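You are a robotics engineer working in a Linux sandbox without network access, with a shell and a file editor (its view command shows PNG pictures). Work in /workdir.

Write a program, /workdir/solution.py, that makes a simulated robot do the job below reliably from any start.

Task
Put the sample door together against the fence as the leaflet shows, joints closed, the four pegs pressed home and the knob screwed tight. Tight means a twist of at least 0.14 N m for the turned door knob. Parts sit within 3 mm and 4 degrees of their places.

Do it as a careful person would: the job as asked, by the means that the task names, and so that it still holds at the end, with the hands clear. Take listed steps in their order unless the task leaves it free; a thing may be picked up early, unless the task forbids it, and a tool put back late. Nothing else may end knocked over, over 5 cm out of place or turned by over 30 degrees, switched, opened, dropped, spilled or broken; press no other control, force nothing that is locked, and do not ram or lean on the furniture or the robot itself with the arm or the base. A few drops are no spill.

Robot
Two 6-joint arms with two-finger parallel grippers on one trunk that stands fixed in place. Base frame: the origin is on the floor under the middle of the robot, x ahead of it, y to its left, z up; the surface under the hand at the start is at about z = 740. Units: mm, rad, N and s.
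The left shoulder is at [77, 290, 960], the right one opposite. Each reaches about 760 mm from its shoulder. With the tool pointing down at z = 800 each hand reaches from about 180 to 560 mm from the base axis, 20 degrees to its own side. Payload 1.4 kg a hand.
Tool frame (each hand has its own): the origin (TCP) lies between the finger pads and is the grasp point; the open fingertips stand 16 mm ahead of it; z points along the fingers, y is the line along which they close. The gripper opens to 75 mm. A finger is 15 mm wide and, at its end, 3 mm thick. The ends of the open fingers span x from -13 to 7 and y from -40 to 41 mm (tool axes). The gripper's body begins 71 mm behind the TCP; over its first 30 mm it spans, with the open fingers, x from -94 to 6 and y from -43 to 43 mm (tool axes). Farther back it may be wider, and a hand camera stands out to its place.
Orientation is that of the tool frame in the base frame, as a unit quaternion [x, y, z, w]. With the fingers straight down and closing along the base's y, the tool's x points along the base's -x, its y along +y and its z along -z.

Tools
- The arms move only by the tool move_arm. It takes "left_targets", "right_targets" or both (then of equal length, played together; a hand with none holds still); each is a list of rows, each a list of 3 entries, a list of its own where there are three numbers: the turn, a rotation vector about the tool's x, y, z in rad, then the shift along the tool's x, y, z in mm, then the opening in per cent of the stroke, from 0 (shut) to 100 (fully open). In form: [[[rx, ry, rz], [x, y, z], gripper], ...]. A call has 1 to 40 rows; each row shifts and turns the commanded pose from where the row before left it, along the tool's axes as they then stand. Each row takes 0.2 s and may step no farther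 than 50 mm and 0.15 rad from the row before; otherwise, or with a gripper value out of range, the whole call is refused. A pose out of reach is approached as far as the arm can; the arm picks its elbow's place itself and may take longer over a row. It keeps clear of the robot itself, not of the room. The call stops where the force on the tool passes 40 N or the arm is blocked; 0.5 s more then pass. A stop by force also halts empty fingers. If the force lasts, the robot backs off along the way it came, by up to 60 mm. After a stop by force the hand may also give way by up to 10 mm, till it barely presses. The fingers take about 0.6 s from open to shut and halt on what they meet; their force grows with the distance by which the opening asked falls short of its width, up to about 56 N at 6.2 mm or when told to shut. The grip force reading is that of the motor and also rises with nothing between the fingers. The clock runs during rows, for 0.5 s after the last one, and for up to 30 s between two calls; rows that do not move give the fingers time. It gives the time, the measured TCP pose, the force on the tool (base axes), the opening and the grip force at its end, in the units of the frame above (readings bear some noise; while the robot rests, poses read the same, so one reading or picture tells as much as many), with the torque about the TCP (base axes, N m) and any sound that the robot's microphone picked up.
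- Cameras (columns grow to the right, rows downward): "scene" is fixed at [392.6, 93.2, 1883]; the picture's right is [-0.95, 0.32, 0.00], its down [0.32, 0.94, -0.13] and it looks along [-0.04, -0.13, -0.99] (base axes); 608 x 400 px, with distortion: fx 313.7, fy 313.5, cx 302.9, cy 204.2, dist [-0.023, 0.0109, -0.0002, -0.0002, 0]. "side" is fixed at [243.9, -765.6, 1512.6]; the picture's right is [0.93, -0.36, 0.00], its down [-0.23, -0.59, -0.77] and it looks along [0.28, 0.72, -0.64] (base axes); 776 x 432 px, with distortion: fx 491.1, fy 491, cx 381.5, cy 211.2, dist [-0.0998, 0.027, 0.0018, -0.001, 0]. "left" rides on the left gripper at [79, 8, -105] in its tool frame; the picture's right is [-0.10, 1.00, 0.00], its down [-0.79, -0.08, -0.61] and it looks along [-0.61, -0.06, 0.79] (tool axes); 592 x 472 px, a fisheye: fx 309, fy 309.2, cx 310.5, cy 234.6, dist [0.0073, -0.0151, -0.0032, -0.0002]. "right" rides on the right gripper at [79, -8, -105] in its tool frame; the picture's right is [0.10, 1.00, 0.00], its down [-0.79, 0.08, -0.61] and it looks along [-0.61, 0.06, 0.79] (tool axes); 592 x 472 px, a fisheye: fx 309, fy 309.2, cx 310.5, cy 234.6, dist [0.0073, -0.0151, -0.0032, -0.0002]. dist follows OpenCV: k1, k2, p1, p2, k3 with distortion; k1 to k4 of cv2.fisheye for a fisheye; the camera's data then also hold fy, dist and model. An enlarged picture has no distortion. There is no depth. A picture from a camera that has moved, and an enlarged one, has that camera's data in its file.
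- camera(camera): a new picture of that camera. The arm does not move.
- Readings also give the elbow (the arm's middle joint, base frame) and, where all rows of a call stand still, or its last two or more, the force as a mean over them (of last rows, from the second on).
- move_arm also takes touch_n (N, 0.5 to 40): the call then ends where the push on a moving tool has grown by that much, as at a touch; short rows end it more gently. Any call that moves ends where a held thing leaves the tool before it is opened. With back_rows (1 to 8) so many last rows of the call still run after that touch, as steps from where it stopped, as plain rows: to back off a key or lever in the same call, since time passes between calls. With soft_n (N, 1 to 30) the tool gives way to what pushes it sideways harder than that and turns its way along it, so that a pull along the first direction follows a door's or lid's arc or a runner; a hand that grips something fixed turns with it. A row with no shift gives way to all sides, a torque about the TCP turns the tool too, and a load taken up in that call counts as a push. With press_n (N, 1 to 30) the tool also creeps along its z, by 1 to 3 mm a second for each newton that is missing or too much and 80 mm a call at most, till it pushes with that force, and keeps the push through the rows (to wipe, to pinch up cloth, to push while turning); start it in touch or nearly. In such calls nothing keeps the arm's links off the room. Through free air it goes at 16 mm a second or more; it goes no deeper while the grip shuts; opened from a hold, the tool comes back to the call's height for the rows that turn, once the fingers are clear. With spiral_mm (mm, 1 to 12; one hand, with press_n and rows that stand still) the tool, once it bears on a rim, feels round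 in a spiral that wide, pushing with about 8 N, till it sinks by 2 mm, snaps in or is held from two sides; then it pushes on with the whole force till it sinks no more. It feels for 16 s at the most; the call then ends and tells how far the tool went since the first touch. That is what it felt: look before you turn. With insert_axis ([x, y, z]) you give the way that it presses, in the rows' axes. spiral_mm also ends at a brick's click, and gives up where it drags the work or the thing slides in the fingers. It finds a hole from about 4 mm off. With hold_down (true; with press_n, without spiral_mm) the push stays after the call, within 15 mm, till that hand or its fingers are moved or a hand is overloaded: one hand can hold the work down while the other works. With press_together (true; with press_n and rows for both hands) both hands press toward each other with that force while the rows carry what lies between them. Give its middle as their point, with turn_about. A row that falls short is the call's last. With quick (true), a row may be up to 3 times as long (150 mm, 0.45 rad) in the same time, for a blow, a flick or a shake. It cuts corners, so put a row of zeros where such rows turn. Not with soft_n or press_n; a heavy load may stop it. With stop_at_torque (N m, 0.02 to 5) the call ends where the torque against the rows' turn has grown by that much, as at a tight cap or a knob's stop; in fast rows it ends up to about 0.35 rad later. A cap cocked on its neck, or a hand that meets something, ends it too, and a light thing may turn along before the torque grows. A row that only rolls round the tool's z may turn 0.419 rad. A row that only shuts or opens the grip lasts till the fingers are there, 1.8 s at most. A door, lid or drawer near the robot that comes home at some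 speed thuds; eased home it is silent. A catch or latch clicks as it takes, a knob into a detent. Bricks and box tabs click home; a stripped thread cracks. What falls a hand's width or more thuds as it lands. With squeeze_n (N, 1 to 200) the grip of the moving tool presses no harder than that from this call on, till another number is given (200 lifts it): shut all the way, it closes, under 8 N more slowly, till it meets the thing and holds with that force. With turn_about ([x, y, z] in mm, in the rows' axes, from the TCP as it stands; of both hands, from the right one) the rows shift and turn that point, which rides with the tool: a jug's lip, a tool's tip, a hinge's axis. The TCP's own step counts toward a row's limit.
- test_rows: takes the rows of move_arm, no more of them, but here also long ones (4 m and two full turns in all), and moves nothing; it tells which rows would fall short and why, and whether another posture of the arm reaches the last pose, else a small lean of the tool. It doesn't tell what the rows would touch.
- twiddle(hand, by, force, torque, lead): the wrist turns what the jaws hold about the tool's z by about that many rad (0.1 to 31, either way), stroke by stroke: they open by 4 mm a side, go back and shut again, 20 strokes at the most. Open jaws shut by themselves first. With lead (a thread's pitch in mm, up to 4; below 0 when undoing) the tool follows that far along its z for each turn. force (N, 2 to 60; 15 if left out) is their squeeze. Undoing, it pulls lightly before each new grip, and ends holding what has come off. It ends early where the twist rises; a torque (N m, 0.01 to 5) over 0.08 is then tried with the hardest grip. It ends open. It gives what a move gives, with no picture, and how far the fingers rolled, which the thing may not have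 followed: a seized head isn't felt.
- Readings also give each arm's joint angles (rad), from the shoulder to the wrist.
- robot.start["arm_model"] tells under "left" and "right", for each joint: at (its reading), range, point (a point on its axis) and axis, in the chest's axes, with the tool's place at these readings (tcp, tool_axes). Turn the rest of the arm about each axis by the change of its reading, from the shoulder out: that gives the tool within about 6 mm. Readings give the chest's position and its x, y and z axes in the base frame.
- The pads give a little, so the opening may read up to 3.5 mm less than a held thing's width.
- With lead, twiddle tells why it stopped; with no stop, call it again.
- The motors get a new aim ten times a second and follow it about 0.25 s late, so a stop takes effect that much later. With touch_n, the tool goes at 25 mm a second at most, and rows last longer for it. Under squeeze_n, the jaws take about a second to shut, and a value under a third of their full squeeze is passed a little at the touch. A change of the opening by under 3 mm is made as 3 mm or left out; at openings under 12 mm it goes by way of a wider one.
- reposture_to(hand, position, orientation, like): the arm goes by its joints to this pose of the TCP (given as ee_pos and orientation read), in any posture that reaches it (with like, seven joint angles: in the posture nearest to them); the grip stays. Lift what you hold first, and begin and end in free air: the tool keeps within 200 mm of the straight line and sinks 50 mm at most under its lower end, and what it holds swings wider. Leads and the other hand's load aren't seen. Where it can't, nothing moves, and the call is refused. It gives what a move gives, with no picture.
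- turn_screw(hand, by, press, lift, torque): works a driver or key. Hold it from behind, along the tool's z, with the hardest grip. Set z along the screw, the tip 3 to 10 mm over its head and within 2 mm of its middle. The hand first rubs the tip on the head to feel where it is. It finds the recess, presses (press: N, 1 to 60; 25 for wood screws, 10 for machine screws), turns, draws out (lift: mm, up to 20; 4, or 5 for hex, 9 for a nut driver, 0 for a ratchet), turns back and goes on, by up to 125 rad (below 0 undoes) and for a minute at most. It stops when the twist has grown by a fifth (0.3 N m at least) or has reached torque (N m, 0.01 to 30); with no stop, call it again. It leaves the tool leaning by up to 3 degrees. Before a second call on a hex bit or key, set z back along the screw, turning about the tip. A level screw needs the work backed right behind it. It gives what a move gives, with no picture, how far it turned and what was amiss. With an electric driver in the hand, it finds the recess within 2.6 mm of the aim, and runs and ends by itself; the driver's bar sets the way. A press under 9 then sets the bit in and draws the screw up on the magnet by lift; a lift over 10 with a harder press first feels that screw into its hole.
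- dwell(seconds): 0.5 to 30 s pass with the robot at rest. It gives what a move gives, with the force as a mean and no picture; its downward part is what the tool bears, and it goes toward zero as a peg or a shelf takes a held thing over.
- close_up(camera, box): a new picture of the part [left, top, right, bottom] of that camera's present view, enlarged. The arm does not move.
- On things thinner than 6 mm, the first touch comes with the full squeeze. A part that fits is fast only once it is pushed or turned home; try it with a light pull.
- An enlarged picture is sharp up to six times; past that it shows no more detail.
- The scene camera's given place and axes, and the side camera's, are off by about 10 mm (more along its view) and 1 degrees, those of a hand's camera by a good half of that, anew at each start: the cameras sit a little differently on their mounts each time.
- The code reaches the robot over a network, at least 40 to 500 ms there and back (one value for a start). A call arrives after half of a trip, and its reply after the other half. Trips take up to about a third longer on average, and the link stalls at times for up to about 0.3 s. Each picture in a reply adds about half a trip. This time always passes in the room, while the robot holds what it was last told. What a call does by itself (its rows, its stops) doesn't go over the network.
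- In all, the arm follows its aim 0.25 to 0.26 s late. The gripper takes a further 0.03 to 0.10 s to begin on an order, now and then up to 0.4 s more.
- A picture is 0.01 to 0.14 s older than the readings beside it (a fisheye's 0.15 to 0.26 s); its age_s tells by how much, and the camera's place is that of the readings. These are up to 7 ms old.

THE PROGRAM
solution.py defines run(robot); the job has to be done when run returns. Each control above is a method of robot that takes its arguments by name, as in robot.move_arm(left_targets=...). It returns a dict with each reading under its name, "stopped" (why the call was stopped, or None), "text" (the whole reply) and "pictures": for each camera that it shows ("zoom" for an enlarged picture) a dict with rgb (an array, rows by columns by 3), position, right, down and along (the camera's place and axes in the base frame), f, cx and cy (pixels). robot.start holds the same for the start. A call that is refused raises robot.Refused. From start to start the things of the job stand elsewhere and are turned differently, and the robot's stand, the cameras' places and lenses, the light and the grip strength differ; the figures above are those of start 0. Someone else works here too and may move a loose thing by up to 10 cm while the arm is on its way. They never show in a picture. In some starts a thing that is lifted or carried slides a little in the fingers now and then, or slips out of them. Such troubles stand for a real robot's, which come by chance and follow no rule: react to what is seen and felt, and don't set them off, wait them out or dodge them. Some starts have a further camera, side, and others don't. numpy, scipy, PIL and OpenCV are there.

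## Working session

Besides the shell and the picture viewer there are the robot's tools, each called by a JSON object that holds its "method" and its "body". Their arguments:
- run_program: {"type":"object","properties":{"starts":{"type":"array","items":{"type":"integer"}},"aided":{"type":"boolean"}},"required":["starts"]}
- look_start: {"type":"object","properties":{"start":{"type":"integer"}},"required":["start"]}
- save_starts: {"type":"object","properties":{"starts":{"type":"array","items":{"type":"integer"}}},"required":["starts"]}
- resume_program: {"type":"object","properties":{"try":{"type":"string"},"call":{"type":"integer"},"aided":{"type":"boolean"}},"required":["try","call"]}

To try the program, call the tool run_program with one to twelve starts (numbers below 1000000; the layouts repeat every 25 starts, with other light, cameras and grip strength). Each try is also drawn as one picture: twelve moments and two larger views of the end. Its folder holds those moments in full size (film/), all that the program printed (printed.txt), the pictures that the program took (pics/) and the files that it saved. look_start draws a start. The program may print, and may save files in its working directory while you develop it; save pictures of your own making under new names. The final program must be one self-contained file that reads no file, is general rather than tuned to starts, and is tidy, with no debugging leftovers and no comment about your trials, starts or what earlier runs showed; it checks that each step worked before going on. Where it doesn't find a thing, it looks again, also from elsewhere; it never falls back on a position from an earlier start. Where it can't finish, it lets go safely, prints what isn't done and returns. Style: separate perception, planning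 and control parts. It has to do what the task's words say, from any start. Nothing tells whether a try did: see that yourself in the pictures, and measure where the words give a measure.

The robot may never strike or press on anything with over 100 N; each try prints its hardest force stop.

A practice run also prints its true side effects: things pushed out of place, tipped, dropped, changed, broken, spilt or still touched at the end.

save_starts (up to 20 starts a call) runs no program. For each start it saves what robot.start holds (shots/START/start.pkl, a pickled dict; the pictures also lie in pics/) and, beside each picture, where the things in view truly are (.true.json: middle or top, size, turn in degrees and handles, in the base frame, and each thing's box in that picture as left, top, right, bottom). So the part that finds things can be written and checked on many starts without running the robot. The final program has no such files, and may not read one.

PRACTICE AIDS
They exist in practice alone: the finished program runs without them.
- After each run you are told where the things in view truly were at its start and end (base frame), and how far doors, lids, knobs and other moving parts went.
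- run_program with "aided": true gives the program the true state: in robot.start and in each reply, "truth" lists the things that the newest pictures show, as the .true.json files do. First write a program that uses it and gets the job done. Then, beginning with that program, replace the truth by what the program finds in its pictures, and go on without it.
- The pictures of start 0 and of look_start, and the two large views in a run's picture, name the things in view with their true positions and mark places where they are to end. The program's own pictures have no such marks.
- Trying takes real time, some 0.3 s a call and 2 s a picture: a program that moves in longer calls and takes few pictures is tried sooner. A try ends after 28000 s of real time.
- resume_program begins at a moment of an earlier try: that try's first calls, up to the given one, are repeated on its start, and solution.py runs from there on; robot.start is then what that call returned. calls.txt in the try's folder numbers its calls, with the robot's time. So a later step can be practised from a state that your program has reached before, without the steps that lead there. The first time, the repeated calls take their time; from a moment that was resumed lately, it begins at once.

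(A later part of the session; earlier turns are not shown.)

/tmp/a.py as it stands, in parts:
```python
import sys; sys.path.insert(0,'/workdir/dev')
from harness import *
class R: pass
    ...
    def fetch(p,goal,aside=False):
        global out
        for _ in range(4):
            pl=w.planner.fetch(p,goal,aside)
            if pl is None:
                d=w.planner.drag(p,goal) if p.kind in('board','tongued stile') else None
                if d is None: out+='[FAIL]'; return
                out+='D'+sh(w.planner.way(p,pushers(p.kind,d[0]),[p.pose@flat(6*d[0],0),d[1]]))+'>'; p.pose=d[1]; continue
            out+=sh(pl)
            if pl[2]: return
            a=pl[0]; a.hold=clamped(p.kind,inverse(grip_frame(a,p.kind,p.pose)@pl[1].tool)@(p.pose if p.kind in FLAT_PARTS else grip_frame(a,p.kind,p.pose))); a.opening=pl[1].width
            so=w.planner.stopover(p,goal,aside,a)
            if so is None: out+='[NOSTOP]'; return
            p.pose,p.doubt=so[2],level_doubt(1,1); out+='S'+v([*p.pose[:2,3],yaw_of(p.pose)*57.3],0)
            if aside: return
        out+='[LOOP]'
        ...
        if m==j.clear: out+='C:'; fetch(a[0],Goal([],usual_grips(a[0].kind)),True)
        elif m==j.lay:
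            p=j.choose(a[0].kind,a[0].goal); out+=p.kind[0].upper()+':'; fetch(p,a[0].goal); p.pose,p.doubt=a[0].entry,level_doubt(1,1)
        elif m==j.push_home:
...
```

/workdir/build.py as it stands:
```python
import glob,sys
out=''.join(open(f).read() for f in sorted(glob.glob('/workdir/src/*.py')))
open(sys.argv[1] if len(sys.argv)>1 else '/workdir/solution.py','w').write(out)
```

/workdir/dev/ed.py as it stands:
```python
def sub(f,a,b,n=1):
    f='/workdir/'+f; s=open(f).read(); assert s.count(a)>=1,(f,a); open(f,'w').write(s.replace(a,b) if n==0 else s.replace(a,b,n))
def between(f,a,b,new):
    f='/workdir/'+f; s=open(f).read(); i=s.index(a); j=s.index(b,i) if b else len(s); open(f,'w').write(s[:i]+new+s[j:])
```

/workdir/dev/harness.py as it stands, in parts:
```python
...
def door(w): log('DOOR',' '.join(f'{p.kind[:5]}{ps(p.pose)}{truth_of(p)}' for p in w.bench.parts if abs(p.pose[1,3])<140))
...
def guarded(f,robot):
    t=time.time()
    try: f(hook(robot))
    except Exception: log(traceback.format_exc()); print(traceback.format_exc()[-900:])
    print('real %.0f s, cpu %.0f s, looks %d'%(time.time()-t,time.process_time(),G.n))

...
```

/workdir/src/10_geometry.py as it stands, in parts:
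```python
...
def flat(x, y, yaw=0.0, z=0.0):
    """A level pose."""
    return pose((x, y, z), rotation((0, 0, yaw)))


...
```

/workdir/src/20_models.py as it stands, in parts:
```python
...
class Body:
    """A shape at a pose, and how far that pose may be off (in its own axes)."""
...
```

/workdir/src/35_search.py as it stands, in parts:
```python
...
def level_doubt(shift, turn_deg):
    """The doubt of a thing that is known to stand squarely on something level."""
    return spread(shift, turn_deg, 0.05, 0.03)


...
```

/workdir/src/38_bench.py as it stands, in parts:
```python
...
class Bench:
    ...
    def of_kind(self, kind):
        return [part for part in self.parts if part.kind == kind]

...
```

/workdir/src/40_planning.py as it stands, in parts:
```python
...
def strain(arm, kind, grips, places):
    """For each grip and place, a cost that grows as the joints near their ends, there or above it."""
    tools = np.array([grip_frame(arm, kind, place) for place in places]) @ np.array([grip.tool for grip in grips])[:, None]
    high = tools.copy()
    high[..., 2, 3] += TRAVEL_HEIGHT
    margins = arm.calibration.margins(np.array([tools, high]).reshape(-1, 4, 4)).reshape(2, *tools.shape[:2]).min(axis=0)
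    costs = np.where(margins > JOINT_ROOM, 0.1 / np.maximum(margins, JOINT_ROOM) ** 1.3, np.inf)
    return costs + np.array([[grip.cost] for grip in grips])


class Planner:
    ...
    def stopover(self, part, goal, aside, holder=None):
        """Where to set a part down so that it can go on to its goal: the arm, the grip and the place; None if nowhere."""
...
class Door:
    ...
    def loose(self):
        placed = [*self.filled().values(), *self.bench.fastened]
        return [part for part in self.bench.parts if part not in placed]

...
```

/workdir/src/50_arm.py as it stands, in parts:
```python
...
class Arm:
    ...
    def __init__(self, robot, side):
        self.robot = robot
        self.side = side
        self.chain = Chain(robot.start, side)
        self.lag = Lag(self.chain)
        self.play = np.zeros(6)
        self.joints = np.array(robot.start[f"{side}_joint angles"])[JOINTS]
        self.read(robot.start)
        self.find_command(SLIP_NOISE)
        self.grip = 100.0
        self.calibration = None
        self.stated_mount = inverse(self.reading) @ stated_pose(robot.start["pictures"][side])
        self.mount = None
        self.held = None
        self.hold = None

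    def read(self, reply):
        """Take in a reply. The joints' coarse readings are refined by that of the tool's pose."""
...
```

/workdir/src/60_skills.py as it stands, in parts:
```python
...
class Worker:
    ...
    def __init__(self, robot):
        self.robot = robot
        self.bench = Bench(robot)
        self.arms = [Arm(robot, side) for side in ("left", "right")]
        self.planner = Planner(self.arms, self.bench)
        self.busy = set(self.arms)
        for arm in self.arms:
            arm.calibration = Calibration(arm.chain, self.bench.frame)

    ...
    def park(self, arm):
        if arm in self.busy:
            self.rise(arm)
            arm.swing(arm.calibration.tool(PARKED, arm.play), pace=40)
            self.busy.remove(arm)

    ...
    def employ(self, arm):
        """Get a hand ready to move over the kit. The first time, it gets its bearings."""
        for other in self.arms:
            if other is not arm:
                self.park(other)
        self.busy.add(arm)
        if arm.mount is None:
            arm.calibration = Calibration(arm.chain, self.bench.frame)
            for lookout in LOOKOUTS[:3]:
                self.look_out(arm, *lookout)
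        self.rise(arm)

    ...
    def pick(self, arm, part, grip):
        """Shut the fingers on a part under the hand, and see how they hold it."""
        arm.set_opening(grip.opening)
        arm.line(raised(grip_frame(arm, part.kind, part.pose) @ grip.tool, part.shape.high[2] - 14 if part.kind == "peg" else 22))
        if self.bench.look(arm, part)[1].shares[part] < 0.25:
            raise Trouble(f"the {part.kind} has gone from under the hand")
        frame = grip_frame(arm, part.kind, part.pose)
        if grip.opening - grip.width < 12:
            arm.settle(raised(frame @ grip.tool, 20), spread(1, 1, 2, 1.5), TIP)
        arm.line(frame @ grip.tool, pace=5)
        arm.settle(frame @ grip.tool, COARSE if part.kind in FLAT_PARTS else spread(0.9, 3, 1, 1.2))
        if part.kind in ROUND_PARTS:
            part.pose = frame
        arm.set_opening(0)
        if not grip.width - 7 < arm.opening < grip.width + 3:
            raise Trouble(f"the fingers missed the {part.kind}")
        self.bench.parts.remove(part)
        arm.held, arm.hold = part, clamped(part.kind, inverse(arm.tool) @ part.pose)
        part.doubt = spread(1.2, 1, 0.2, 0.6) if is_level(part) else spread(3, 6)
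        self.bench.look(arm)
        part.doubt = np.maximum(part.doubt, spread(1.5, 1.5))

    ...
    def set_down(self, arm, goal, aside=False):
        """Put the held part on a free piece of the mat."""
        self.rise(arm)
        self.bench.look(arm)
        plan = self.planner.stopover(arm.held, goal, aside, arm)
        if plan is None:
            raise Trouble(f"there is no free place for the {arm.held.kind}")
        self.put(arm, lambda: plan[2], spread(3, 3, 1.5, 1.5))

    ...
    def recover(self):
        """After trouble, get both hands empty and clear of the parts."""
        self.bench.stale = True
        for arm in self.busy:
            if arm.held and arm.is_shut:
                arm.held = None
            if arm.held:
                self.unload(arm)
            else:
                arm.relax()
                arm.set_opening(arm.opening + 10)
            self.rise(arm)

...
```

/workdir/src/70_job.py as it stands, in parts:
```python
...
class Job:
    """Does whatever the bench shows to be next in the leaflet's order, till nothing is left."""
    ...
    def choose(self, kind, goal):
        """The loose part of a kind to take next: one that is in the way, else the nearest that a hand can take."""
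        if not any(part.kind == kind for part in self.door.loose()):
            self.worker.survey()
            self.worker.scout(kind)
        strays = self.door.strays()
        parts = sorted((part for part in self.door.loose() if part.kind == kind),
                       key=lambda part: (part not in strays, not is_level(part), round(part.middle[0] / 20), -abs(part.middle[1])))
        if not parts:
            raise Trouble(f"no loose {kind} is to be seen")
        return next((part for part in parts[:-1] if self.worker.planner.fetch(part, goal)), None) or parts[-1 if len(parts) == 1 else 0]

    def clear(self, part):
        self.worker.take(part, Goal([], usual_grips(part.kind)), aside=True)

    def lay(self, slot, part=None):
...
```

```bash
cd /workdir; cat > /tmp/e.py <<'E'
import sys; sys.path.insert(0,'/workdir/dev')
from ed import *
f='src/60_skills.py'
sub(f,'part.shape.high[2] - 14 if part.kind == "peg" else 22','22')
sub(f,"        self.busy = set(self.arms)\n","")
sub(f,"        if arm in self.busy:\n","        if not arm.parked:\n")
sub(f,"            self.busy.remove(arm)","            arm.parked = True")
sub(f,"self.busy.add(arm)","arm.parked = False")
sub(f,"for arm in self.busy:","for arm in (arm for arm in self.arms if not arm.parked):")
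sub(f,"plan = self.planner.stopover(arm.held, goal, aside, arm)","plan = self.planner.stopover(arm.held, goal, aside, arm) or self.planner.stopover(arm.held, goal, False, arm)")
sub('src/50_arm.py',"        self.hold = None\n","        self.hold = None\n        self.parked = False\n")
sub('src/40_planning.py',"return costs + np.array([[grip.cost] for grip in grips])","return costs + np.array([[grip.cost] for grip in grips]) + 0.4 * arm.parked")
between('src/70_job.py',"        return next((part for part in parts[:-1]","\n\n    def clear","        return next((part for part in parts if len(parts) == 1 or self.worker.planner.fetch(part, goal)), parts[0])")
E
python3 /tmp/e.py
sed -i 's/so=w.planner.stopover(p,goal,aside,a)/so=w.planner.stopover(p,goal,aside,a) or w.planner.stopover(p,goal,False,a)/; s/out.replace(.r0.,..)/out/' /tmp/a.py
cat > dev/sol_full.py <<'E'
import sys; sys.path.insert(0,'/workdir/dev')
from harness import *
def run(robot): guarded(lambda r: Job(r).run(), robot)
E
cp dev/sol_full.py solution.py
timeout 570 python3 /tmp/a.py | sed -E 's/ p[lr][0-9]+r//g' | cut -c1-260
```

```text
0 (460 20)  R:r10 R:r20S(-60 30 90)l10 B:l0 B:l0 B:l0 B:l0 sqr27l27 T:r10 P:r28 P:r10S(-60 -150 0)l28 P:r20 P:r28 K:r0 7s
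1 (460 20)  R:r10 R:r10S(-120 -30 90)l10 B:l0 B:l0 B:l0 B:l0S(-120 210 0)l10 sqr27l27 T:r10 P:r28 P:r10S(-60 -150 0)l28 P:r20 P:r28 K:r0 8s
2 (510 -30)  R:r20 R:r20S(-80 30 90)l20 B:l10 B:l10 B:l10 B:Dl40r0>l10 sqr27l27 T:r10 P:r35 P:r20S(-80 -150 0)l35 P:r28 P:r35 K:r0 7s
3 (510 20)  R:r20 R:r20S(-100 30 90)l10 B:l0 B:l0 B:l0 B:Dl40r0>l0 sqr27l27 T:r10 P:r35 P:r20S(-60 -150 0)l35 P:r28 P:r35 K:r0 7sTraceback (most recent call last):
  File "/tmp/a.py", line 36, in <module>
    p=j.choose(a[0].kind,a[0].goal); out+=p.kind[0].upper()+':'; fetch(p,a[0].goal); p.pose,p.doubt=a[0].entry,level_doubt(1,1)
  File "/workdir/src/70_job.py", line 67, in choose
    self.worker.survey()
    ~~~~~~~~~~~~~~~~~~^^
  File "/workdir/src/60_skills.py", line 53, in survey
    self.park(arm)
    ~~~~~~~~~^^^^^
  File "/workdir/src/60_skills.py", line 48, in park
    arm.swing(arm.calibration.tool(PARKED, arm.play), pace=40)
    ~~~~~~~~~^^^^^^^^^^^^^^^^^^^^^^^^^^^^^^^^^^^^^^^^^^^^^^^^^
  File "/workdir/src/50_arm.py", line 351, in swing
    self.run(path, rest=1)
    ~~~~~~~~^^^^^^^^^^^^^^
  File "/workdir/src/50_arm.py", line 329, in run
    self.send([joints + self.lag.lead(joints, direction) + (0 if push is None else push)
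    ~~~~~~~~~^^^^^^^^^^^^^^^^^^^^^^^^^^^^^^^^^^^^^^^^^^^^^^^^^^^^^^^^^^^^^^^^^^^^^^^^^^^
               for joints, direction in zip(path, directions)], rest)
               ^^^^^^^^^^^^^^^^^^^^^^^^^^^^^^^^^^^^^^^^^^^^^^^^^^^^^^
  File "/workdir/src/50_arm.py", line 301, in send
    self.read(self.robot.move_arm(**{f"{self.side}_targets": rows[first:first + 40]}, **options))
              ^^^^^^^^^^^^^^^^^^^
AttributeError: 'R' object has no attribute 'move_arm'
```

```bash
cd /workdir; python3 - <<'E'
s=open('/tmp/a.py').read()
s=s.replace("        elif m==j.lay:\n","        elif m==j.lay and not any(q.kind==a[0].kind for q in j.door.loose()): w.bench.parts.append(Body(a[0].kind,a[0].entry,level_doubt(1,1))); out+='?'\n        elif m==j.fit_knob and not w.bench.of_kind('knob'): break\n        elif m==j.fit_peg and not any(q.kind=='peg' for q in j.door.loose()): w.bench.parts.append(Body('peg',flat(5,-375,0,2),level_doubt(1,1)))\n        elif m==j.lay:\n")
open('/tmp/a.py','w').write(s)
E
timeout 570 python3 /tmp/a.py $(seq 4 24) | sed -E 's/ p[lr][0-9]+r//g' | cut -c1-260
```

```text
4 (510 20)  ? R:r20 R:r20S(-120 -30 90)l10 B:l10 B:l10 B:l0 B:Dl40r0>l0 sqr27l27 T:r10 P:r35 P:r20S(-60 -150 0)l35 P:r28 P:r35 K:r10S(-120 -60 0)l0 8s
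5 (460 -130)  R:r10 R:r30 B:l20 B:l20 B:l20 B:l30 sqr20r27 T:r0 P:r20 P:r35 P:r20 P:r28 K:r0 1s
6 (460 -30)  C:l0S(-120 300 180) R:r10 R:r10S(-80 30 90)l10 B:l10 B:l10 B:l10 B:l10 sqr27l27 T:r0 P:r28 P:r10S(-100 -150 0)l28 P:r20 P:r20 K:r0 6s
7 (510 -80)  R:r20 R:r10S(-80 30 90)l20 B:l20 B:l20 B:l20 B:Dl40r0>l20 sqr27l27 T:r0 P:r28 P:r20S(-120 -120 0)l35 P:r28 P:r35 K:r0 6s
8 (510 -80)  C:r19S(-120 0 0) C:l20S(-100 300 0) R:r20 R:r10S(-80 30 90)l20 B:l20 B:l20 B:l20 B:Dl40r0>l20 sqr27l27 T:r0 P:r28 P:r20S(-120 -120 0)l35 P:r28 P:r35 K:r0 9s
9 (510 -30)  ? R:r20 R:r20S(-80 30 90)l20 B:l10 B:l10 B:l10 B:Dl40r0>l10 sqr27l27 T:r10 P:r35 P:r20S(-80 -150 0)l35 P:r28 P:r35 K:r0 7s
10 (510 -30)  R:r20 R:r20S(-80 30 90)l20 B:l10 B:l10 B:l10 B:Dl40r0>l10 sqr27l27 T:r0 P:r35 P:r20S(-80 -150 0)l35 P:r28 P:r35 K:r0 7s
11 (460 -30)  R:r10 R:r10S(-80 30 90)l10 B:l10 B:l10 B:l10 B:l10 sqr27l27 T:r0 P:r28 P:r10S(-100 -150 0)l28 P:r20 P:r20 K:r0 5s
12 (510 70)  R:r20 R:r20S(-120 -60 90)l10 B:l40S(-40 -30 -90)r20 B:l0 B:l0 B:Dl40r0>l0 sqr27l27 T:r18S(-120 -120 0)l10 P:r35 P:r20S(-20 -150 0)l28 P:r20 P:r35 K:r10S(-120 -60 0)l0 12s
13 (460 20)  R:r10 R:r20S(-60 30 90)l10 B:l0 B:l0 B:l0 B:l17S(-120 300 0)l0 sqr27l27 T:r10 P:r28 P:r10S(-60 -150 0)l28 P:r20 P:r28 K:r0 7s
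14 (510 -30)  C:l0S(-120 270 180) R:r20 R:r20S(-80 30 90)l20 B:l10 B:l10 B:l10 B:Dl40r0>l10 sqr27l27 T:r10 P:r35 P:r20S(-80 -150 0)l35 P:r28 P:r35 K:r0 8s
15 (510 20)  C:l0r4S(-120 270 180) R:r20 R:r20S(-100 30 90)l10 B:l10 B:l10 B:l0 B:Dl40r0>l0 sqr27l27 T:r10 P:r35 P:r20S(-60 -150 0)l35 P:r28 P:r35 K:r0 9s
16 (460 -30)  R:r10 R:r30 B:l10 B:l10 B:l10 B:l10 sqr27l27 T:r10 P:r28 P:r10S(-100 -150 0)l28 P:r20 P:r20 K:r0 4s
17 (510 -80)  R:r20 R:r10S(-80 30 90)l20 B:l20 B:l20 B:l20 B:Dl40r0>l20 sqr27l27 T:r0 P:r28 P:r20S(-120 -120 0)l35 P:r28 P:r35 K:r0 7s
18 (510 20)  R:r20 R:r20S(-100 30 90)l10 B:l10 B:l10 B:l0 B:Dl40r0>l0 sqr27l27 T:r10 P:r35 P:r20S(-60 -150 0)l35 P:r28 P:r35 K:r0 6s
19 (510 -30)  R:r20S(-100 -120 -90)r0 R:r20S(-80 30 90)l20 B:l10 B:l10 B:l10 B:Dl40r0>l10 sqr27l27 T:r0 P:r35 P:r20S(-80 -150 0)l35 P:r28 P:r35 K:r0 10s
20 (460 -30)  R:r10 R:r10S(-80 30 90)l10 B:l10 B:l10 B:l10 B:l10 sqr27l27 T:r0 P:r28 P:r10S(-100 -150 0)l28 P:r20 P:r20 K:r0 5s
21 (510 -80)  R:r20 R:r10S(-80 30 90)l20 B:l20 B:l20 B:l20 B:Dl40r0>l20 sqr27l27 T:r0 P:r28 P:r20S(-120 -120 0)l35 P:r28 P:r35 K:r0 6s
22 (510 20)  R:r20 R:r20S(-100 30 90)l10 B:l0 B:l10 B:l0 B:Dl40r0>l0 sqr27l27 T:r10 P:r35 P:r20S(-60 -150 0)l35 P:r28 P:r35 K:r0 7s
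23 (460 70)  R:r10 R:r20S(-120 -30 90)l10 B:l0 B:l0 B:l0 B:l0 sqr27l27 T:r10 P:r28 P:r10S(-40 -150 0)l20 P:r20 P:r35 K:r0 7s
24 (510 -80)  R:r20 R:r10S(-80 30 90)l20 B:l20 B:l20 B:l20 B:Dl40r0>l20 sqr27l27 T:r0 P:r28 P:r20S(-120 -120 0)l35 P:r28 P:r35 K:r0 8s
```

{"method": "run_program", "body": {"starts": [9,3,11], "aided": true}}

```text
start 9: the program ran to its end; ended at 1229 s after 747 calls; force stops 0; side effects: none; picture: runs/025_start9/film.png
truly, at the start (base frame, mm): tongued stile middle [394.0, -325.0, 771.0], turned 90.0 degrees; tenoned rail middle [550.0, -235.0, 766.0], turned -90.0 degrees; tenoned rail middle [550.0, -310.0, 766.0], turned -90.0 degrees; tongued board middle [400.0, 275.0, 766.0], turned -90.0 degrees; tongued board middle [474.0, 275.0, 766.0], turned -90.0 degrees; tongued board middle [560.0, 277.0, 766.0], turned 95.0 degrees; tongued board middle [622.0, 275.0, 766.0], turned -90.0 degrees; walnut peg middle [515.0, -405.0, 776.0], turned 0.0 degrees; walnut peg middle [553.0, -405.0, 776.0], turned 0.0 degrees; walnut peg middle [591.0, -405.0, 776.0], turned 0.0 degrees; walnut peg middle [629.0, -405.0, 776.0], turned 0.0 degrees; turned door knob middle [457.0, -381.0, 771.0], turned 119.0 degrees; sample door kit board middle [510.0, -30.0, 755.0], turned -90.0 degrees
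truly, at the end (base frame, mm): tongued stile middle [381.0, 188.0, 771.0], turned 38.0 degrees; tenoned rail middle [523.0, 184.0, 766.0], turned 37.0 degrees; tenoned rail middle [347.0, 49.0, 766.0], turned -143.0 degrees; tongued board middle [470.0, 71.0, 766.0], turned -142.0 degrees; tongued board middle [448.0, 100.0, 766.0], turned -142.0 degrees; tongued board middle [426.0, 128.0, 766.0], turned -142.0 degrees; tongued board middle [404.0, 157.0, 766.0], turned -142.0 degrees; walnut peg middle [400.0, -19.0, 778.0], turned -39.0 degrees; walnut peg middle [574.0, 115.0, 777.0], turned 6.0 degrees; walnut peg middle [296.0, 118.0, 777.0], turned -18.0 degrees; walnut peg middle [470.0, 252.0, 778.0], turned -6.0 degrees; turned door knob middle [379.0, 190.0, 794.0], turned 90.0 degrees
While pressing peg 1 home: the peg isn't home.
While pressing peg 1 home: the peg isn't home.
While screwing the knob tight: the kit doesn't show as expected in the right camera.
While clearing the knob out of the way: the kit doesn't show as expected in the left camera.
While clearing the board out of the way: no hand can take the board.
While clearing the board out of the way: no hand can take the board.
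While clearing the board out of the way: no hand can take the board.
While clearing the board out of the way: no hand can take the board.
While clearing the board out of the way: no hand can take the board.
While clearing the board out of the way: no hand can take the board.
While clearing the board out of the way: no hand can take the board.
While clearing the board out of the way: no hand can take the board.
While clearing the board out of the way: no hand can take the board.
Not done: clearing the board out of the way and the steps after it.
real 2328 s, cpu 218 s, looks 187

start 3: the program ran to its end; ended at 1094 s after 533 calls; force stops 0; side effects: none; picture: runs/025_start3/film.png
truly, at the start (base frame, mm): tongued stile middle [375.0, -282.0, 771.0], turned 88.0 degrees; tenoned rail middle [550.0, -185.0, 766.0], turned -90.0 degrees; tenoned rail middle [550.0, -260.0, 766.0], turned -90.0 degrees; tongued board middle [381.0, 306.0, 766.0], turned 117.0 degrees; tongued board middle [479.0, 373.0, 766.0], turned -90.0 degrees; tongued board middle [548.0, 325.0, 766.0], turned -90.0 degrees; tongued board middle [622.0, 325.0, 766.0], turned -90.0 degrees; walnut peg middle [515.0, -355.0, 776.0], turned 0.0 degrees; walnut peg middle [553.0, -355.0, 776.0], turned 0.0 degrees; walnut peg middle [591.0, -355.0, 776.0], turned 0.0 degrees; walnut peg middle [629.0, -355.0, 776.0], turned 0.0 degrees; turned door knob middle [446.0, -312.0, 771.0], turned -101.0 degrees; sample door kit board middle [510.0, 20.0, 755.0], turned -90.0 degrees; grooved stile middle [622.0, 20.0, 766.0], turned -90.0 degrees
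truly, at the end (base frame, mm): tongued stile middle [331.0, -38.0, 754.0], turned 94.0 degrees; tenoned rail middle [458.0, 104.0, 766.0], turned 102.0 degrees; tenoned rail middle [516.0, -111.0, 766.0], turned -78.0 degrees; tongued board middle [549.0, 9.0, 766.0], turned -78.0 degrees; tongued board middle [513.0, 2.0, 766.0], turned -78.0 degrees; tongued board middle [477.0, -6.0, 766.0], turned -77.0 degrees; tongued board middle [441.0, -13.0, 766.0], turned -77.0 degrees; walnut peg middle [515.0, -355.0, 776.0], turned 0.0 degrees; walnut peg middle [553.0, -355.0, 776.0], turned 0.0 degrees; walnut peg middle [591.0, -355.0, 776.0], turned 0.0 degrees; walnut peg middle [629.0, -355.0, 776.0], turned 0.0 degrees; turned door knob middle [446.0, -312.0, 771.0], turned -100.0 degrees
While pushing the tongued stile home: the kit doesn't show as expected in the right camera.
While clearing the tongued stile out of the way: the tongued stile isn't where it was.
While clearing the tongued stile out of the way: the tongued stile isn't where it was.
While clearing the tongued stile out of the way: the tongued stile isn't where it was.
While clearing the tongued stile out of the way: the kit doesn't show as expected in the right camera.
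While clearing the tongued stile out of the way: the kit doesn't show as expected in the right camera.
While clearing the tongued stile out of the way: the tongued stile isn't where it was.
While clearing the tongued stile out of the way: the kit doesn't show as expected in the right camera.
While clearing the tongued stile out of the way: the kit doesn't show as expected in the right camera.
While clearing the grooved stile out of the way: no hand can take the grooved stile.
While clearing the grooved stile out of the way: no hand can take the grooved stile.
While clearing the grooved stile out of the way: no hand can take the grooved stile.
While clearing the grooved stile out of the way: no hand can take the grooved stile.
While clearing the grooved stile out of the way: no hand can take the grooved stile.
While clearing the grooved stile out of the way: no hand can take the grooved stile.
While clearing the grooved stile out of the way: no hand can take the grooved stile.
While clearing the grooved stile out of the way: no hand can take the grooved stile.
While clearing the grooved stile out of the way: no hand can take the grooved stile.
Not done: clearing the grooved stile out of the way and the steps after it.
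real 1833 s, cpu 180 s, looks 100

start 11: the program ran to its end; ended at 1601 s after 993 calls; force stops 0; side effects: none; picture: runs/025_start11/film.png
truly, at the start (base frame, mm): tongued stile middle [344.0, -325.0, 771.0], turned 90.0 degrees; tenoned rail middle [500.0, -235.0, 766.0], turned -90.0 degrees; tenoned rail middle [500.0, -310.0, 766.0], turned -90.0 degrees; tongued board middle [350.0, 275.0, 766.0], turned -90.0 degrees; tongued board middle [424.0, 275.0, 766.0], turned -90.0 degrees; tongued board middle [498.0, 275.0, 766.0], turned -90.0 degrees; tongued board middle [572.0, 275.0, 766.0], turned -90.0 degrees; walnut peg middle [465.0, -405.0, 776.0], turned 0.0 degrees; walnut peg middle [503.0, -405.0, 776.0], turned 0.0 degrees; walnut peg middle [541.0, -405.0, 776.0], turned 0.0 degrees; walnut peg middle [579.0, -405.0, 776.0], turned 0.0 degrees; turned door knob middle [413.0, -386.0, 771.0], turned -163.0 degrees; sample door kit board middle [460.0, -30.0, 755.0], turned -90.0 degrees; grooved stile middle [572.0, -30.0, 766.0], turned -90.0 degrees
truly, at the end (base frame, mm): tongued stile middle [361.0, 38.0, 771.0], turned 71.0 degrees; tenoned rail middle [482.0, 111.0, 766.0], turned 69.0 degrees; tenoned rail middle [408.0, -98.0, 766.0], turned -111.0 degrees; tongued board middle [498.0, -14.0, 766.0], turned -109.0 degrees; tongued board middle [464.0, -1.0, 766.0], turned -109.0 degrees; tongued board middle [431.0, 12.0, 766.0], turned -109.0 degrees; tongued board middle [397.0, 25.0, 766.0], turned -110.0 degrees; walnut peg middle [488.0, -128.0, 777.0], turned 14.0 degrees; walnut peg middle [561.0, 80.0, 777.0], turned 59.0 degrees; walnut peg middle [328.0, -67.0, 777.0], turned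 20.0 degrees; walnut peg middle [401.0, 141.0, 777.0], turned 42.0 degrees; turned door knob middle [359.0, 39.0, 794.0], turned 157.0 degrees
While pushing board 1 home: the left arm stopped short: out of reach.
While pushing board 2 home: the left arm stopped short: out of reach.
While pushing board 3 home: the left arm stopped short: out of reach.
While pushing board 4 home: the left arm stopped short: out of reach.
While screwing the knob tight: the kit doesn't show as expected in the right camera.
While clearing the tongued stile out of the way: the left hand is held back by [ -1.   1. -15.] mm.
While clearing the knob out of the way: no hand can take the knob.
While clearing the knob out of the way: no hand can take the knob.
While clearing the knob out of the way: no hand can take the knob.
While clearing the knob out of the way: no hand can take the knob.
While clearing the knob out of the way: no hand can take the knob.
While clearing the knob out of the way: no hand can take the knob.
While clearing the knob out of the way: no hand can take the knob.
While clearing the knob out of the way: no hand can take the knob.
While clearing the knob out of the way: no hand can take the knob.
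Not done: clearing the knob out of the way and the steps after it.
real 2848 s, cpu 237 s, looks 235
```

```bash
cd /workdir; grep -E '=====|TROUBLE' runs/025_start9/log.txt | cut -c1-120 | head -60; n=$(grep -n 'screwing' runs/025_start9/log.txt | head -1 | cut -d: -f1); tail -n +$n runs/025_start9/log.txt | head -48 | cut -c1-330
```

```text
[37] ===== pushing the right rail home t=72 real=118
[47] ===== laying the left rail t=90 real=147
[96] ===== pushing the left rail home t=186 real=301
[106] ===== laying board 1 t=205 real=331
[139] ===== pushing board 1 home t=254 real=411
[157] ===== laying board 2 t=289 real=481
[177] ===== pushing board 2 home t=324 real=536
[193] ===== laying board 3 t=356 real=598
[215] ===== pushing board 3 home t=396 real=664
[229] ===== laying board 4 t=424 real=714
[279] ===== pushing board 4 home t=513 real=858
[293] ===== squaring the rails for the tongued stile t=540 real=901
[302] ===== laying the tongued stile t=553 real=916
[325] ===== pushing the tongued stile home t=597 real=994
[338] ===== pressing peg 1 home t=620 real=1031
[448] ===== pressing peg 2 home t=771 real=1382
[518] ===== pushing the tongued stile home t=874 real=1593
[527] ===== pressing peg 3 home t=890 real=1616
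[589] ===== pressing peg 4 home t=976 real=1812
[655] ===== screwing the knob tight t=1059 real=1991
[682] look TROUBLE the kit doesn't show as expected in the right camera
[703] look TROUBLE the kit doesn't show as expected in the left camera
[706] look TROUBLE the kit doesn't show as expected in the left camera
[710] look TROUBLE the kit doesn't show as expected in the left camera
[655] ===== screwing the knob tight t=1059 real=1991
[655] fetch knob right grip (0.0 0.0 28.0 60.0 0.0) open 47 final True
[656] swing r (-53.3 -351.4 67.2 48.7 0.0) err (1.2 -1.8 0.6 -0.3 -0.3 -0.1)
[657] look #177 r (-53.3 -350.0 67.4 48.7 0.3) sh 0.80/485 d(1.2 -0.4 0.8 -0.0 -0.3 -0.0) n1 | knob (-53.5 -351.3 0.0 -0.0 0.0) 0.79/57 T(0.5 0.3 -0.0 -151.0 0.0)
[657] inspect knob (-53.5 -351.3 0.0 -0.0 0.0)
[659] line (-53.5 -351.3 50.0 48.7 0.0) err (-1.3 0.0 0.2 0.1 0.3 0.0) F(0.4 0.5 1.3)
[660] look #178 r (-53.3 -351.0 49.5 48.7 0.0) sh 0.79/452 d(-1.0 0.3 -0.4 0.1 0.2 0.0) n1 | knob (-53.5 -351.2 0.0 -0.0 0.0) 0.80/59 T(0.5 0.2 -0.0 -151.0 0.0)
[661] line (-53.5 -351.2 28.0 48.7 0.0) err (-1.4 -0.3 0.0 -0.0 0.5 -0.1) F(0.3 0.3 1.4)
[662] settle 1x left (-0.7 -0.7 -0.3 0.1 0.6 1.2)
[664] look #179 r (-53.0 -351.4 28.5 46.9 0.7) sh 0.76/348 d(0.0 -0.4 -0.1 0.0 -0.0 -0.1) n1 | knob (-53.2 -351.6 -0.1 -11.4 0.6) 0.61/54 T(0.3 0.5 0.1 -151.0 0.0)
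[664] pick knob opening 29.6 force 59.3
[665] line (-53.0 -351.4 79.9 46.9 0.7) err (-0.4 -0.0 0.8 -0.1 0.0 -0.1) F(-0.7 -0.5 -1.3) load (-52.8 -351.6 50.5 -11.4 0.6)
[666] swing r (-70.1 1.2 79.8 93.6 0.1) err (-2.5 2.7 -2.0 -0.2 0.5 0.4)
[667] look #180 r (-66.8 -1.8 82.7 93.3 0.7) sh 0.57/1514 d(0.9 -0.3 0.9 0.1 -0.1 0.0) n1 | knob (-66.9 -2.0 54.1 35.0 0.6) 0.73/51 T(0.1 1.1 -0.1 -105.0 0.0) LOW board(6 1)0.25/270
[668] line (-70.2 1.3 63.1 93.6 0.1) err (-1.8 0.7 -1.1 -0.2 0.2 0.2) F(-0.1 -0.3 1.4) load (-68.7 0.3 35.7 35.1 0.3)
[669] look #181 r (-68.9 0.1 63.9 93.4 0.2) sh 0.67/1104 d(-0.6 -0.4 -0.3 -0.1 0.2 0.0) n1 | knob (-69.4 -0.2 35.3 35.1 0.2) 0.73/51 T(0.4 1.2 -0.3 -105.0 0.0) LOW board(5 1)0.35/211
[672] settle 3x left (-0.2 0.5 0.0 -0.6 -0.8 -2.6)
[673] look #182 r (-68.5 1.9 61.7 96.3 0.9) sh 0.67/1156 d(0.2 0.4 0.7 0.1 -0.1 0.0) n1 | knob (-69.3 1.8 33.2 38.0 1.0) 0.67/52 T(0.1 0.4 -0.2 -102.0 1.0) LOW board(5 1)0.30/246
[674] dip 8.2 -> (-70.7 0.3 27.4 37.9 1.3)
[675] dip 2.3 -> (-70.7 0.3 27.3 37.9 1.3)
[676] look #183 r (-70.1 0.6 55.3 96.3 1.2) sh 0.69/1096 d(-0.4 -0.0 -0.6 -0.1 0.1 0.1) n1 | knob (-71.2 0.2 26.7 37.9 1.4) 0.71/51 T(0.9 0.8 -0.7 -102.0 1.0) LOW board(5 1)0.31/221
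[677] line (-70.1 0.6 55.3 96.3 1.2) err (-0.5 -0.7 0.1 -0.2 0.2 -0.0) F(2.2 1.4 -0.3) load (-70.6 1.0 26.6 38.0 1.2)
[678] roll 1.7 -> (-112.0 45.1 22.5 -58.4 0.6)
[681] line (-110.4 43.6 81.1 -0.3 0.6) err (-1.4 0.7 -0.1 -0.1 0.2 0.1) F(-0.7 -0.3 -1.3)
[682] look TROUBLE the kit doesn't show as expected in the right camera
[685] swing r (-332.0 -477.7 231.0 -57.1 5.6) err (-0.2 -0.1 -0.8 0.2 -0.5 -0.1)
[689] survey peg(107.3 -109.7 2.2 16.0 0.0) peg(107.4 110.8 1.8 -21.4 0.0) peg(-61.8 -108.1 0.4 22.5 0.0) peg(-62.1 113.8 1.1 44.4 0.0) knob(-109.3 42.0 24.5 -58.6 0.0) grooved(-108.7 40.9 0.0 169.0 0.0) tongued(71.2 1.5 0.0 169.0 0.0) rail(2.0 130.7 0.0 -12.6 0.0) rail(-39.7 -88.4 -0.0 167.5 0.0)
[689] fetch knob left grip (-1.3 0.0 27.9 -0.0 10.0) open 47 final False
[690] swing l (-110.3 42.8 83.4 -40.1 10.0) err (0.2 -1.7 -0.5 0.5 -0.6 -0.4)
[691] look #184 l (-111.0 43.7 84.0 -39.9 9.9) sh 0.58/1603 d(-0.6 -0.9 0.2 -0.0 -0.0 -0.2) n1 | knob (-110.3 41.5 23.1 -58.6 0.0) 0.84/61 T(1.3 -0.5 -0.1 161.0 0.0) LOW tongu(71 2)0.30/370
[691] inspect knob (-110.3 41.5 23.1 -58.6 0.0)
[693] line (-111.3 42.3 73.0 -40.2 10.0) err (-1.4 -0.6 0.3 -0.5 0.4 0.0) F(0.9 -0.3 1.4)
[694] look #185 l (-109.8 43.4 72.9 -40.1 10.0) sh 0.59/1523 d(0.1 0.5 0.2 0.1 -0.0 0.1) n1 | knob (-110.3 41.5 23.0 -58.7 0.0) 0.76/62 T(1.3 -0.5 -0.0 161.0 0.0) LOW tongu(71 1)0.30/344
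[695] line (-111.3 42.3 50.9 -40.2 10.0) err (-1.6 0.3 -0.0 -0.4 0.3 -0.2) F(0.1 0.3 1.5)
[696] settle 1x left (0.3 -0.9 0.3 -0.6 -0.1 -1.1)
[698] look #186 l (-112.1 43.3 50.1 -39.1 9.5) sh 0.60/1176 d(-0.4 0.2 -0.6 0.1 0.0 -0.0) n1 | knob (-109.8 41.3 22.5 -40.3 0.5) 0.72/54 T(0.9 -0.2 0.5 161.0 0.0) LOW tongu(71 1)0.26/204
[698] pick knob opening 29.6 force 59.9
[699] line (-112.1 43.3 78.9 -39.1 9.5) err (2.0 -2.6 18.7 -1.0 -1.0 0.0) F(0.8 -0.1 -7.8) load (-112.3 44.4 32.5 -40.3 1.6)
[700] look #187 l (-112.9 41.8 50.8 -38.6 9.6) sh 0.42/1213 d(1.2 -4.1 -9.4 -0.2 -1.7 0.4) n1 | knob (-110.3 40.2 23.2 -39.9 1.4) 0.75/53 T(-0.5 3.1 8.8 161.0 1.0) LOW tongu(73 -0)0.20/210
[701] line (-112.9 41.8 79.0 -38.6 9.6) err (2.9 -2.3 17.9 -0.9 -1.3 0.0) F(0.5 0.4 -7.9) load (-113.8 42.9 33.5 -39.9 1.9)
[702] swing l (-122.8 211.2 78.8 -18.7 9.4) err (6.7 -2.4 11.1 -1.4 -1.6 0.6)
[703] look TROUBLE the kit doesn't show as expected in the left camera
[705] line (-128.7 216.6 79.4 -19.2 7.6) err (-0.4 -2.1 10.2 -0.7 0.1 -0.1) F(0.3 -0.3 -7.4) load (-126.1 218.9 41.5 -20.3 3.4)
[706] look TROUBLE the kit doesn't show as expected in the left camera
[707] dip 40.9 -> (-132.9 220.9 20.3 -20.4 6.2)
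[709] line (-139.4 222.5 78.5 -19.4 2.8) err (-0.8 -0.3 -1.2 0.0 0.1 -0.0) F(-0.9 0.4 -1.6)
[710] look TROUBLE the kit doesn't show as expected in the left camera
[711] swing l (-335.1 536.4 228.7 59.0 3.0) err (1.3 0.3 -0.7 0.1 -0.0 -0.1)
```

View /workdir/runs/025_start9/film.png

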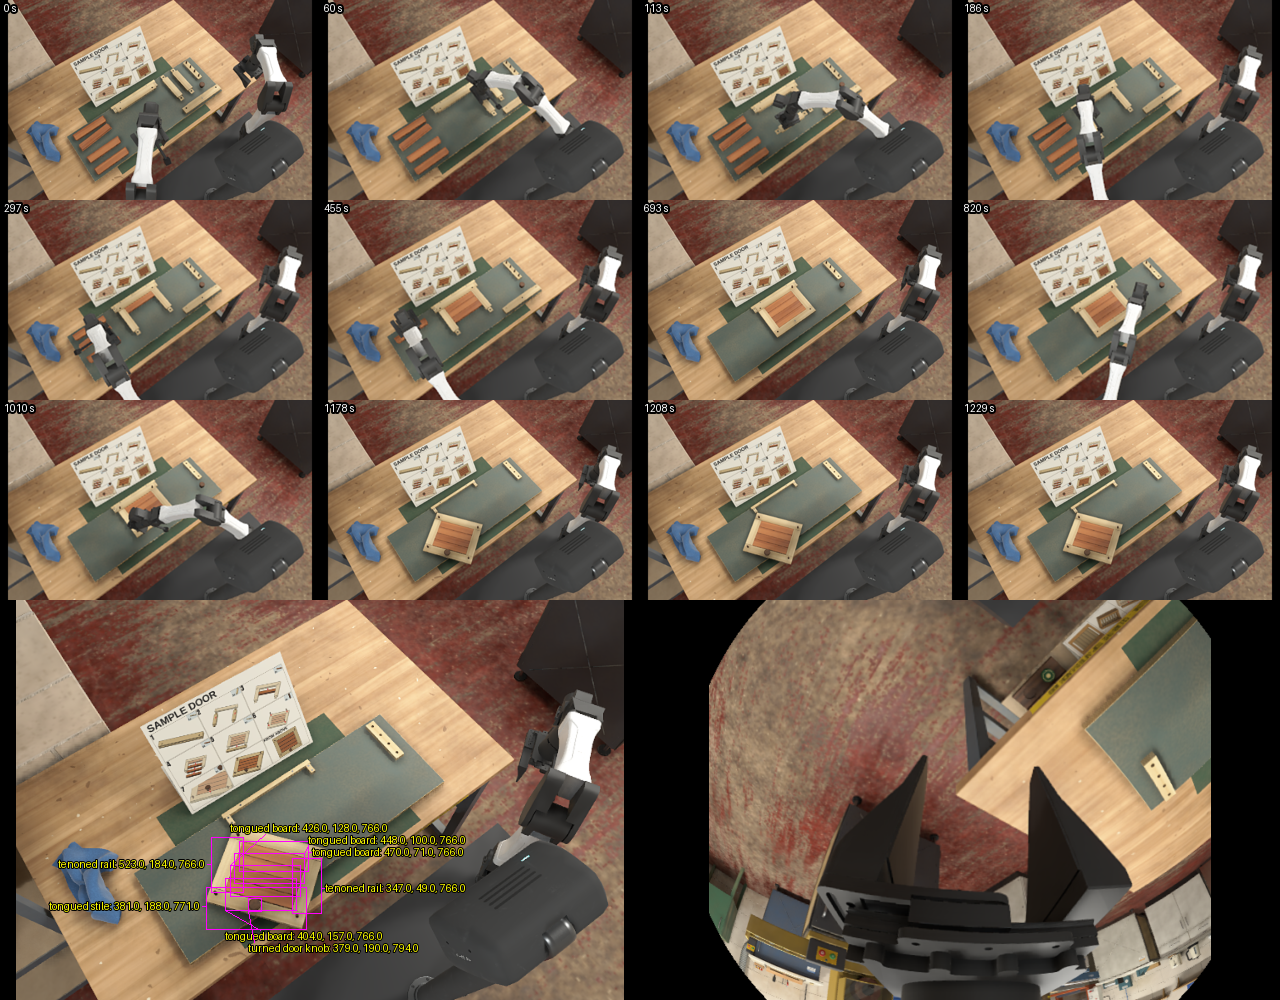

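```bash
cd /workdir; sed -n '676,682p' runs/025_start9/calls.txt | cut -c1-900; n=$(grep -n 'screwing' runs/025_start11/log.txt | head -1 | cut -d: -f1); tail -n +$n runs/025_start11/log.txt | grep -B8 -A3 roll | head -14 | cut -c1-250; ls runs/025_start9 | head -8
```

```text
676 1092.8 s camera
677 1094.6 s move_arm
678 1098.6 s move_arm
679 1099.8 s move_arm
680 1101.1 s move_arm
681 1102.7 s move_arm
682 1102.8 s camera
[916] missed (-0.75 -0.84) next (0.25 0.25)
[917] dip -3.5 -> (-70.4 1.1 30.4 38.9 0.5)
[918] look #231 r (-69.1 2.3 57.0 37.9 0.3) sh 0.85/1458 d(-0.2 0.0 -0.7 -0.0 0.0 -0.0) n1 | knob (-70.5 1.1 29.7 39.0 0.5) 0.71/58 T(0.5 -0.2 -0.7 -21.0 1.0)
[923] settle 5x left (0.7 0.5 1.5 0.2 -0.1 0.5)
[924] look #232 r (-68.4 3.2 59.0 37.9 0.1) sh 0.84/1471 d(0.0 0.2 0.7 0.0 -0.1 0.1) n1 | knob (-69.8 2.1 31.7 39.1 0.2) 0.69/58 T(0.8 -0.1 -0.7 -21.0 0.0)
[925] dip 6.6 -> (-71.4 1.2 25.5 39.1 0.9)
[926] look #233 r (-69.7 2.3 52.7 37.9 0.7) sh 0.85/1395 d(0.1 -0.3 -0.1 -0.0 0.0 -0.0) n1 | knob (-71.3 1.0 25.4 39.2 0.9) 0.71/59 T(0.2 -0.1 -0.4 -21.0 1.0)
[927] line (-69.7 2.3 52.7 37.9 0.7) err (0.1 -0.1 1.3 0.0 -0.1 -0.0) F(-3.5 -2.7 0.0) load (-71.4 1.0 24.1 39.2 1.0)
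[928] roll 1.7 -> (-96.8 66.9 23.9 -52.8 8.3)
[931] line (-95.8 66.6 83.8 -53.1 8.7) err (0.5 0.4 2.6 0.2 -0.2 -0.1) F(-0.3 0.4 -2.2)
[932] look TROUBLE the kit doesn't show as expected in the right camera
[935] swing r (-283.1 -476.5 230.2 -61.3 3.1) err (0.4 -1.5 -0.2 0.2 0.2 -0.2)
calls.txt
cp_106.pkl
cp_139.pkl
cp_157.pkl
cp_177.pkl
cp_193.pkl
cp_215.pkl
cp_229.pkl
```

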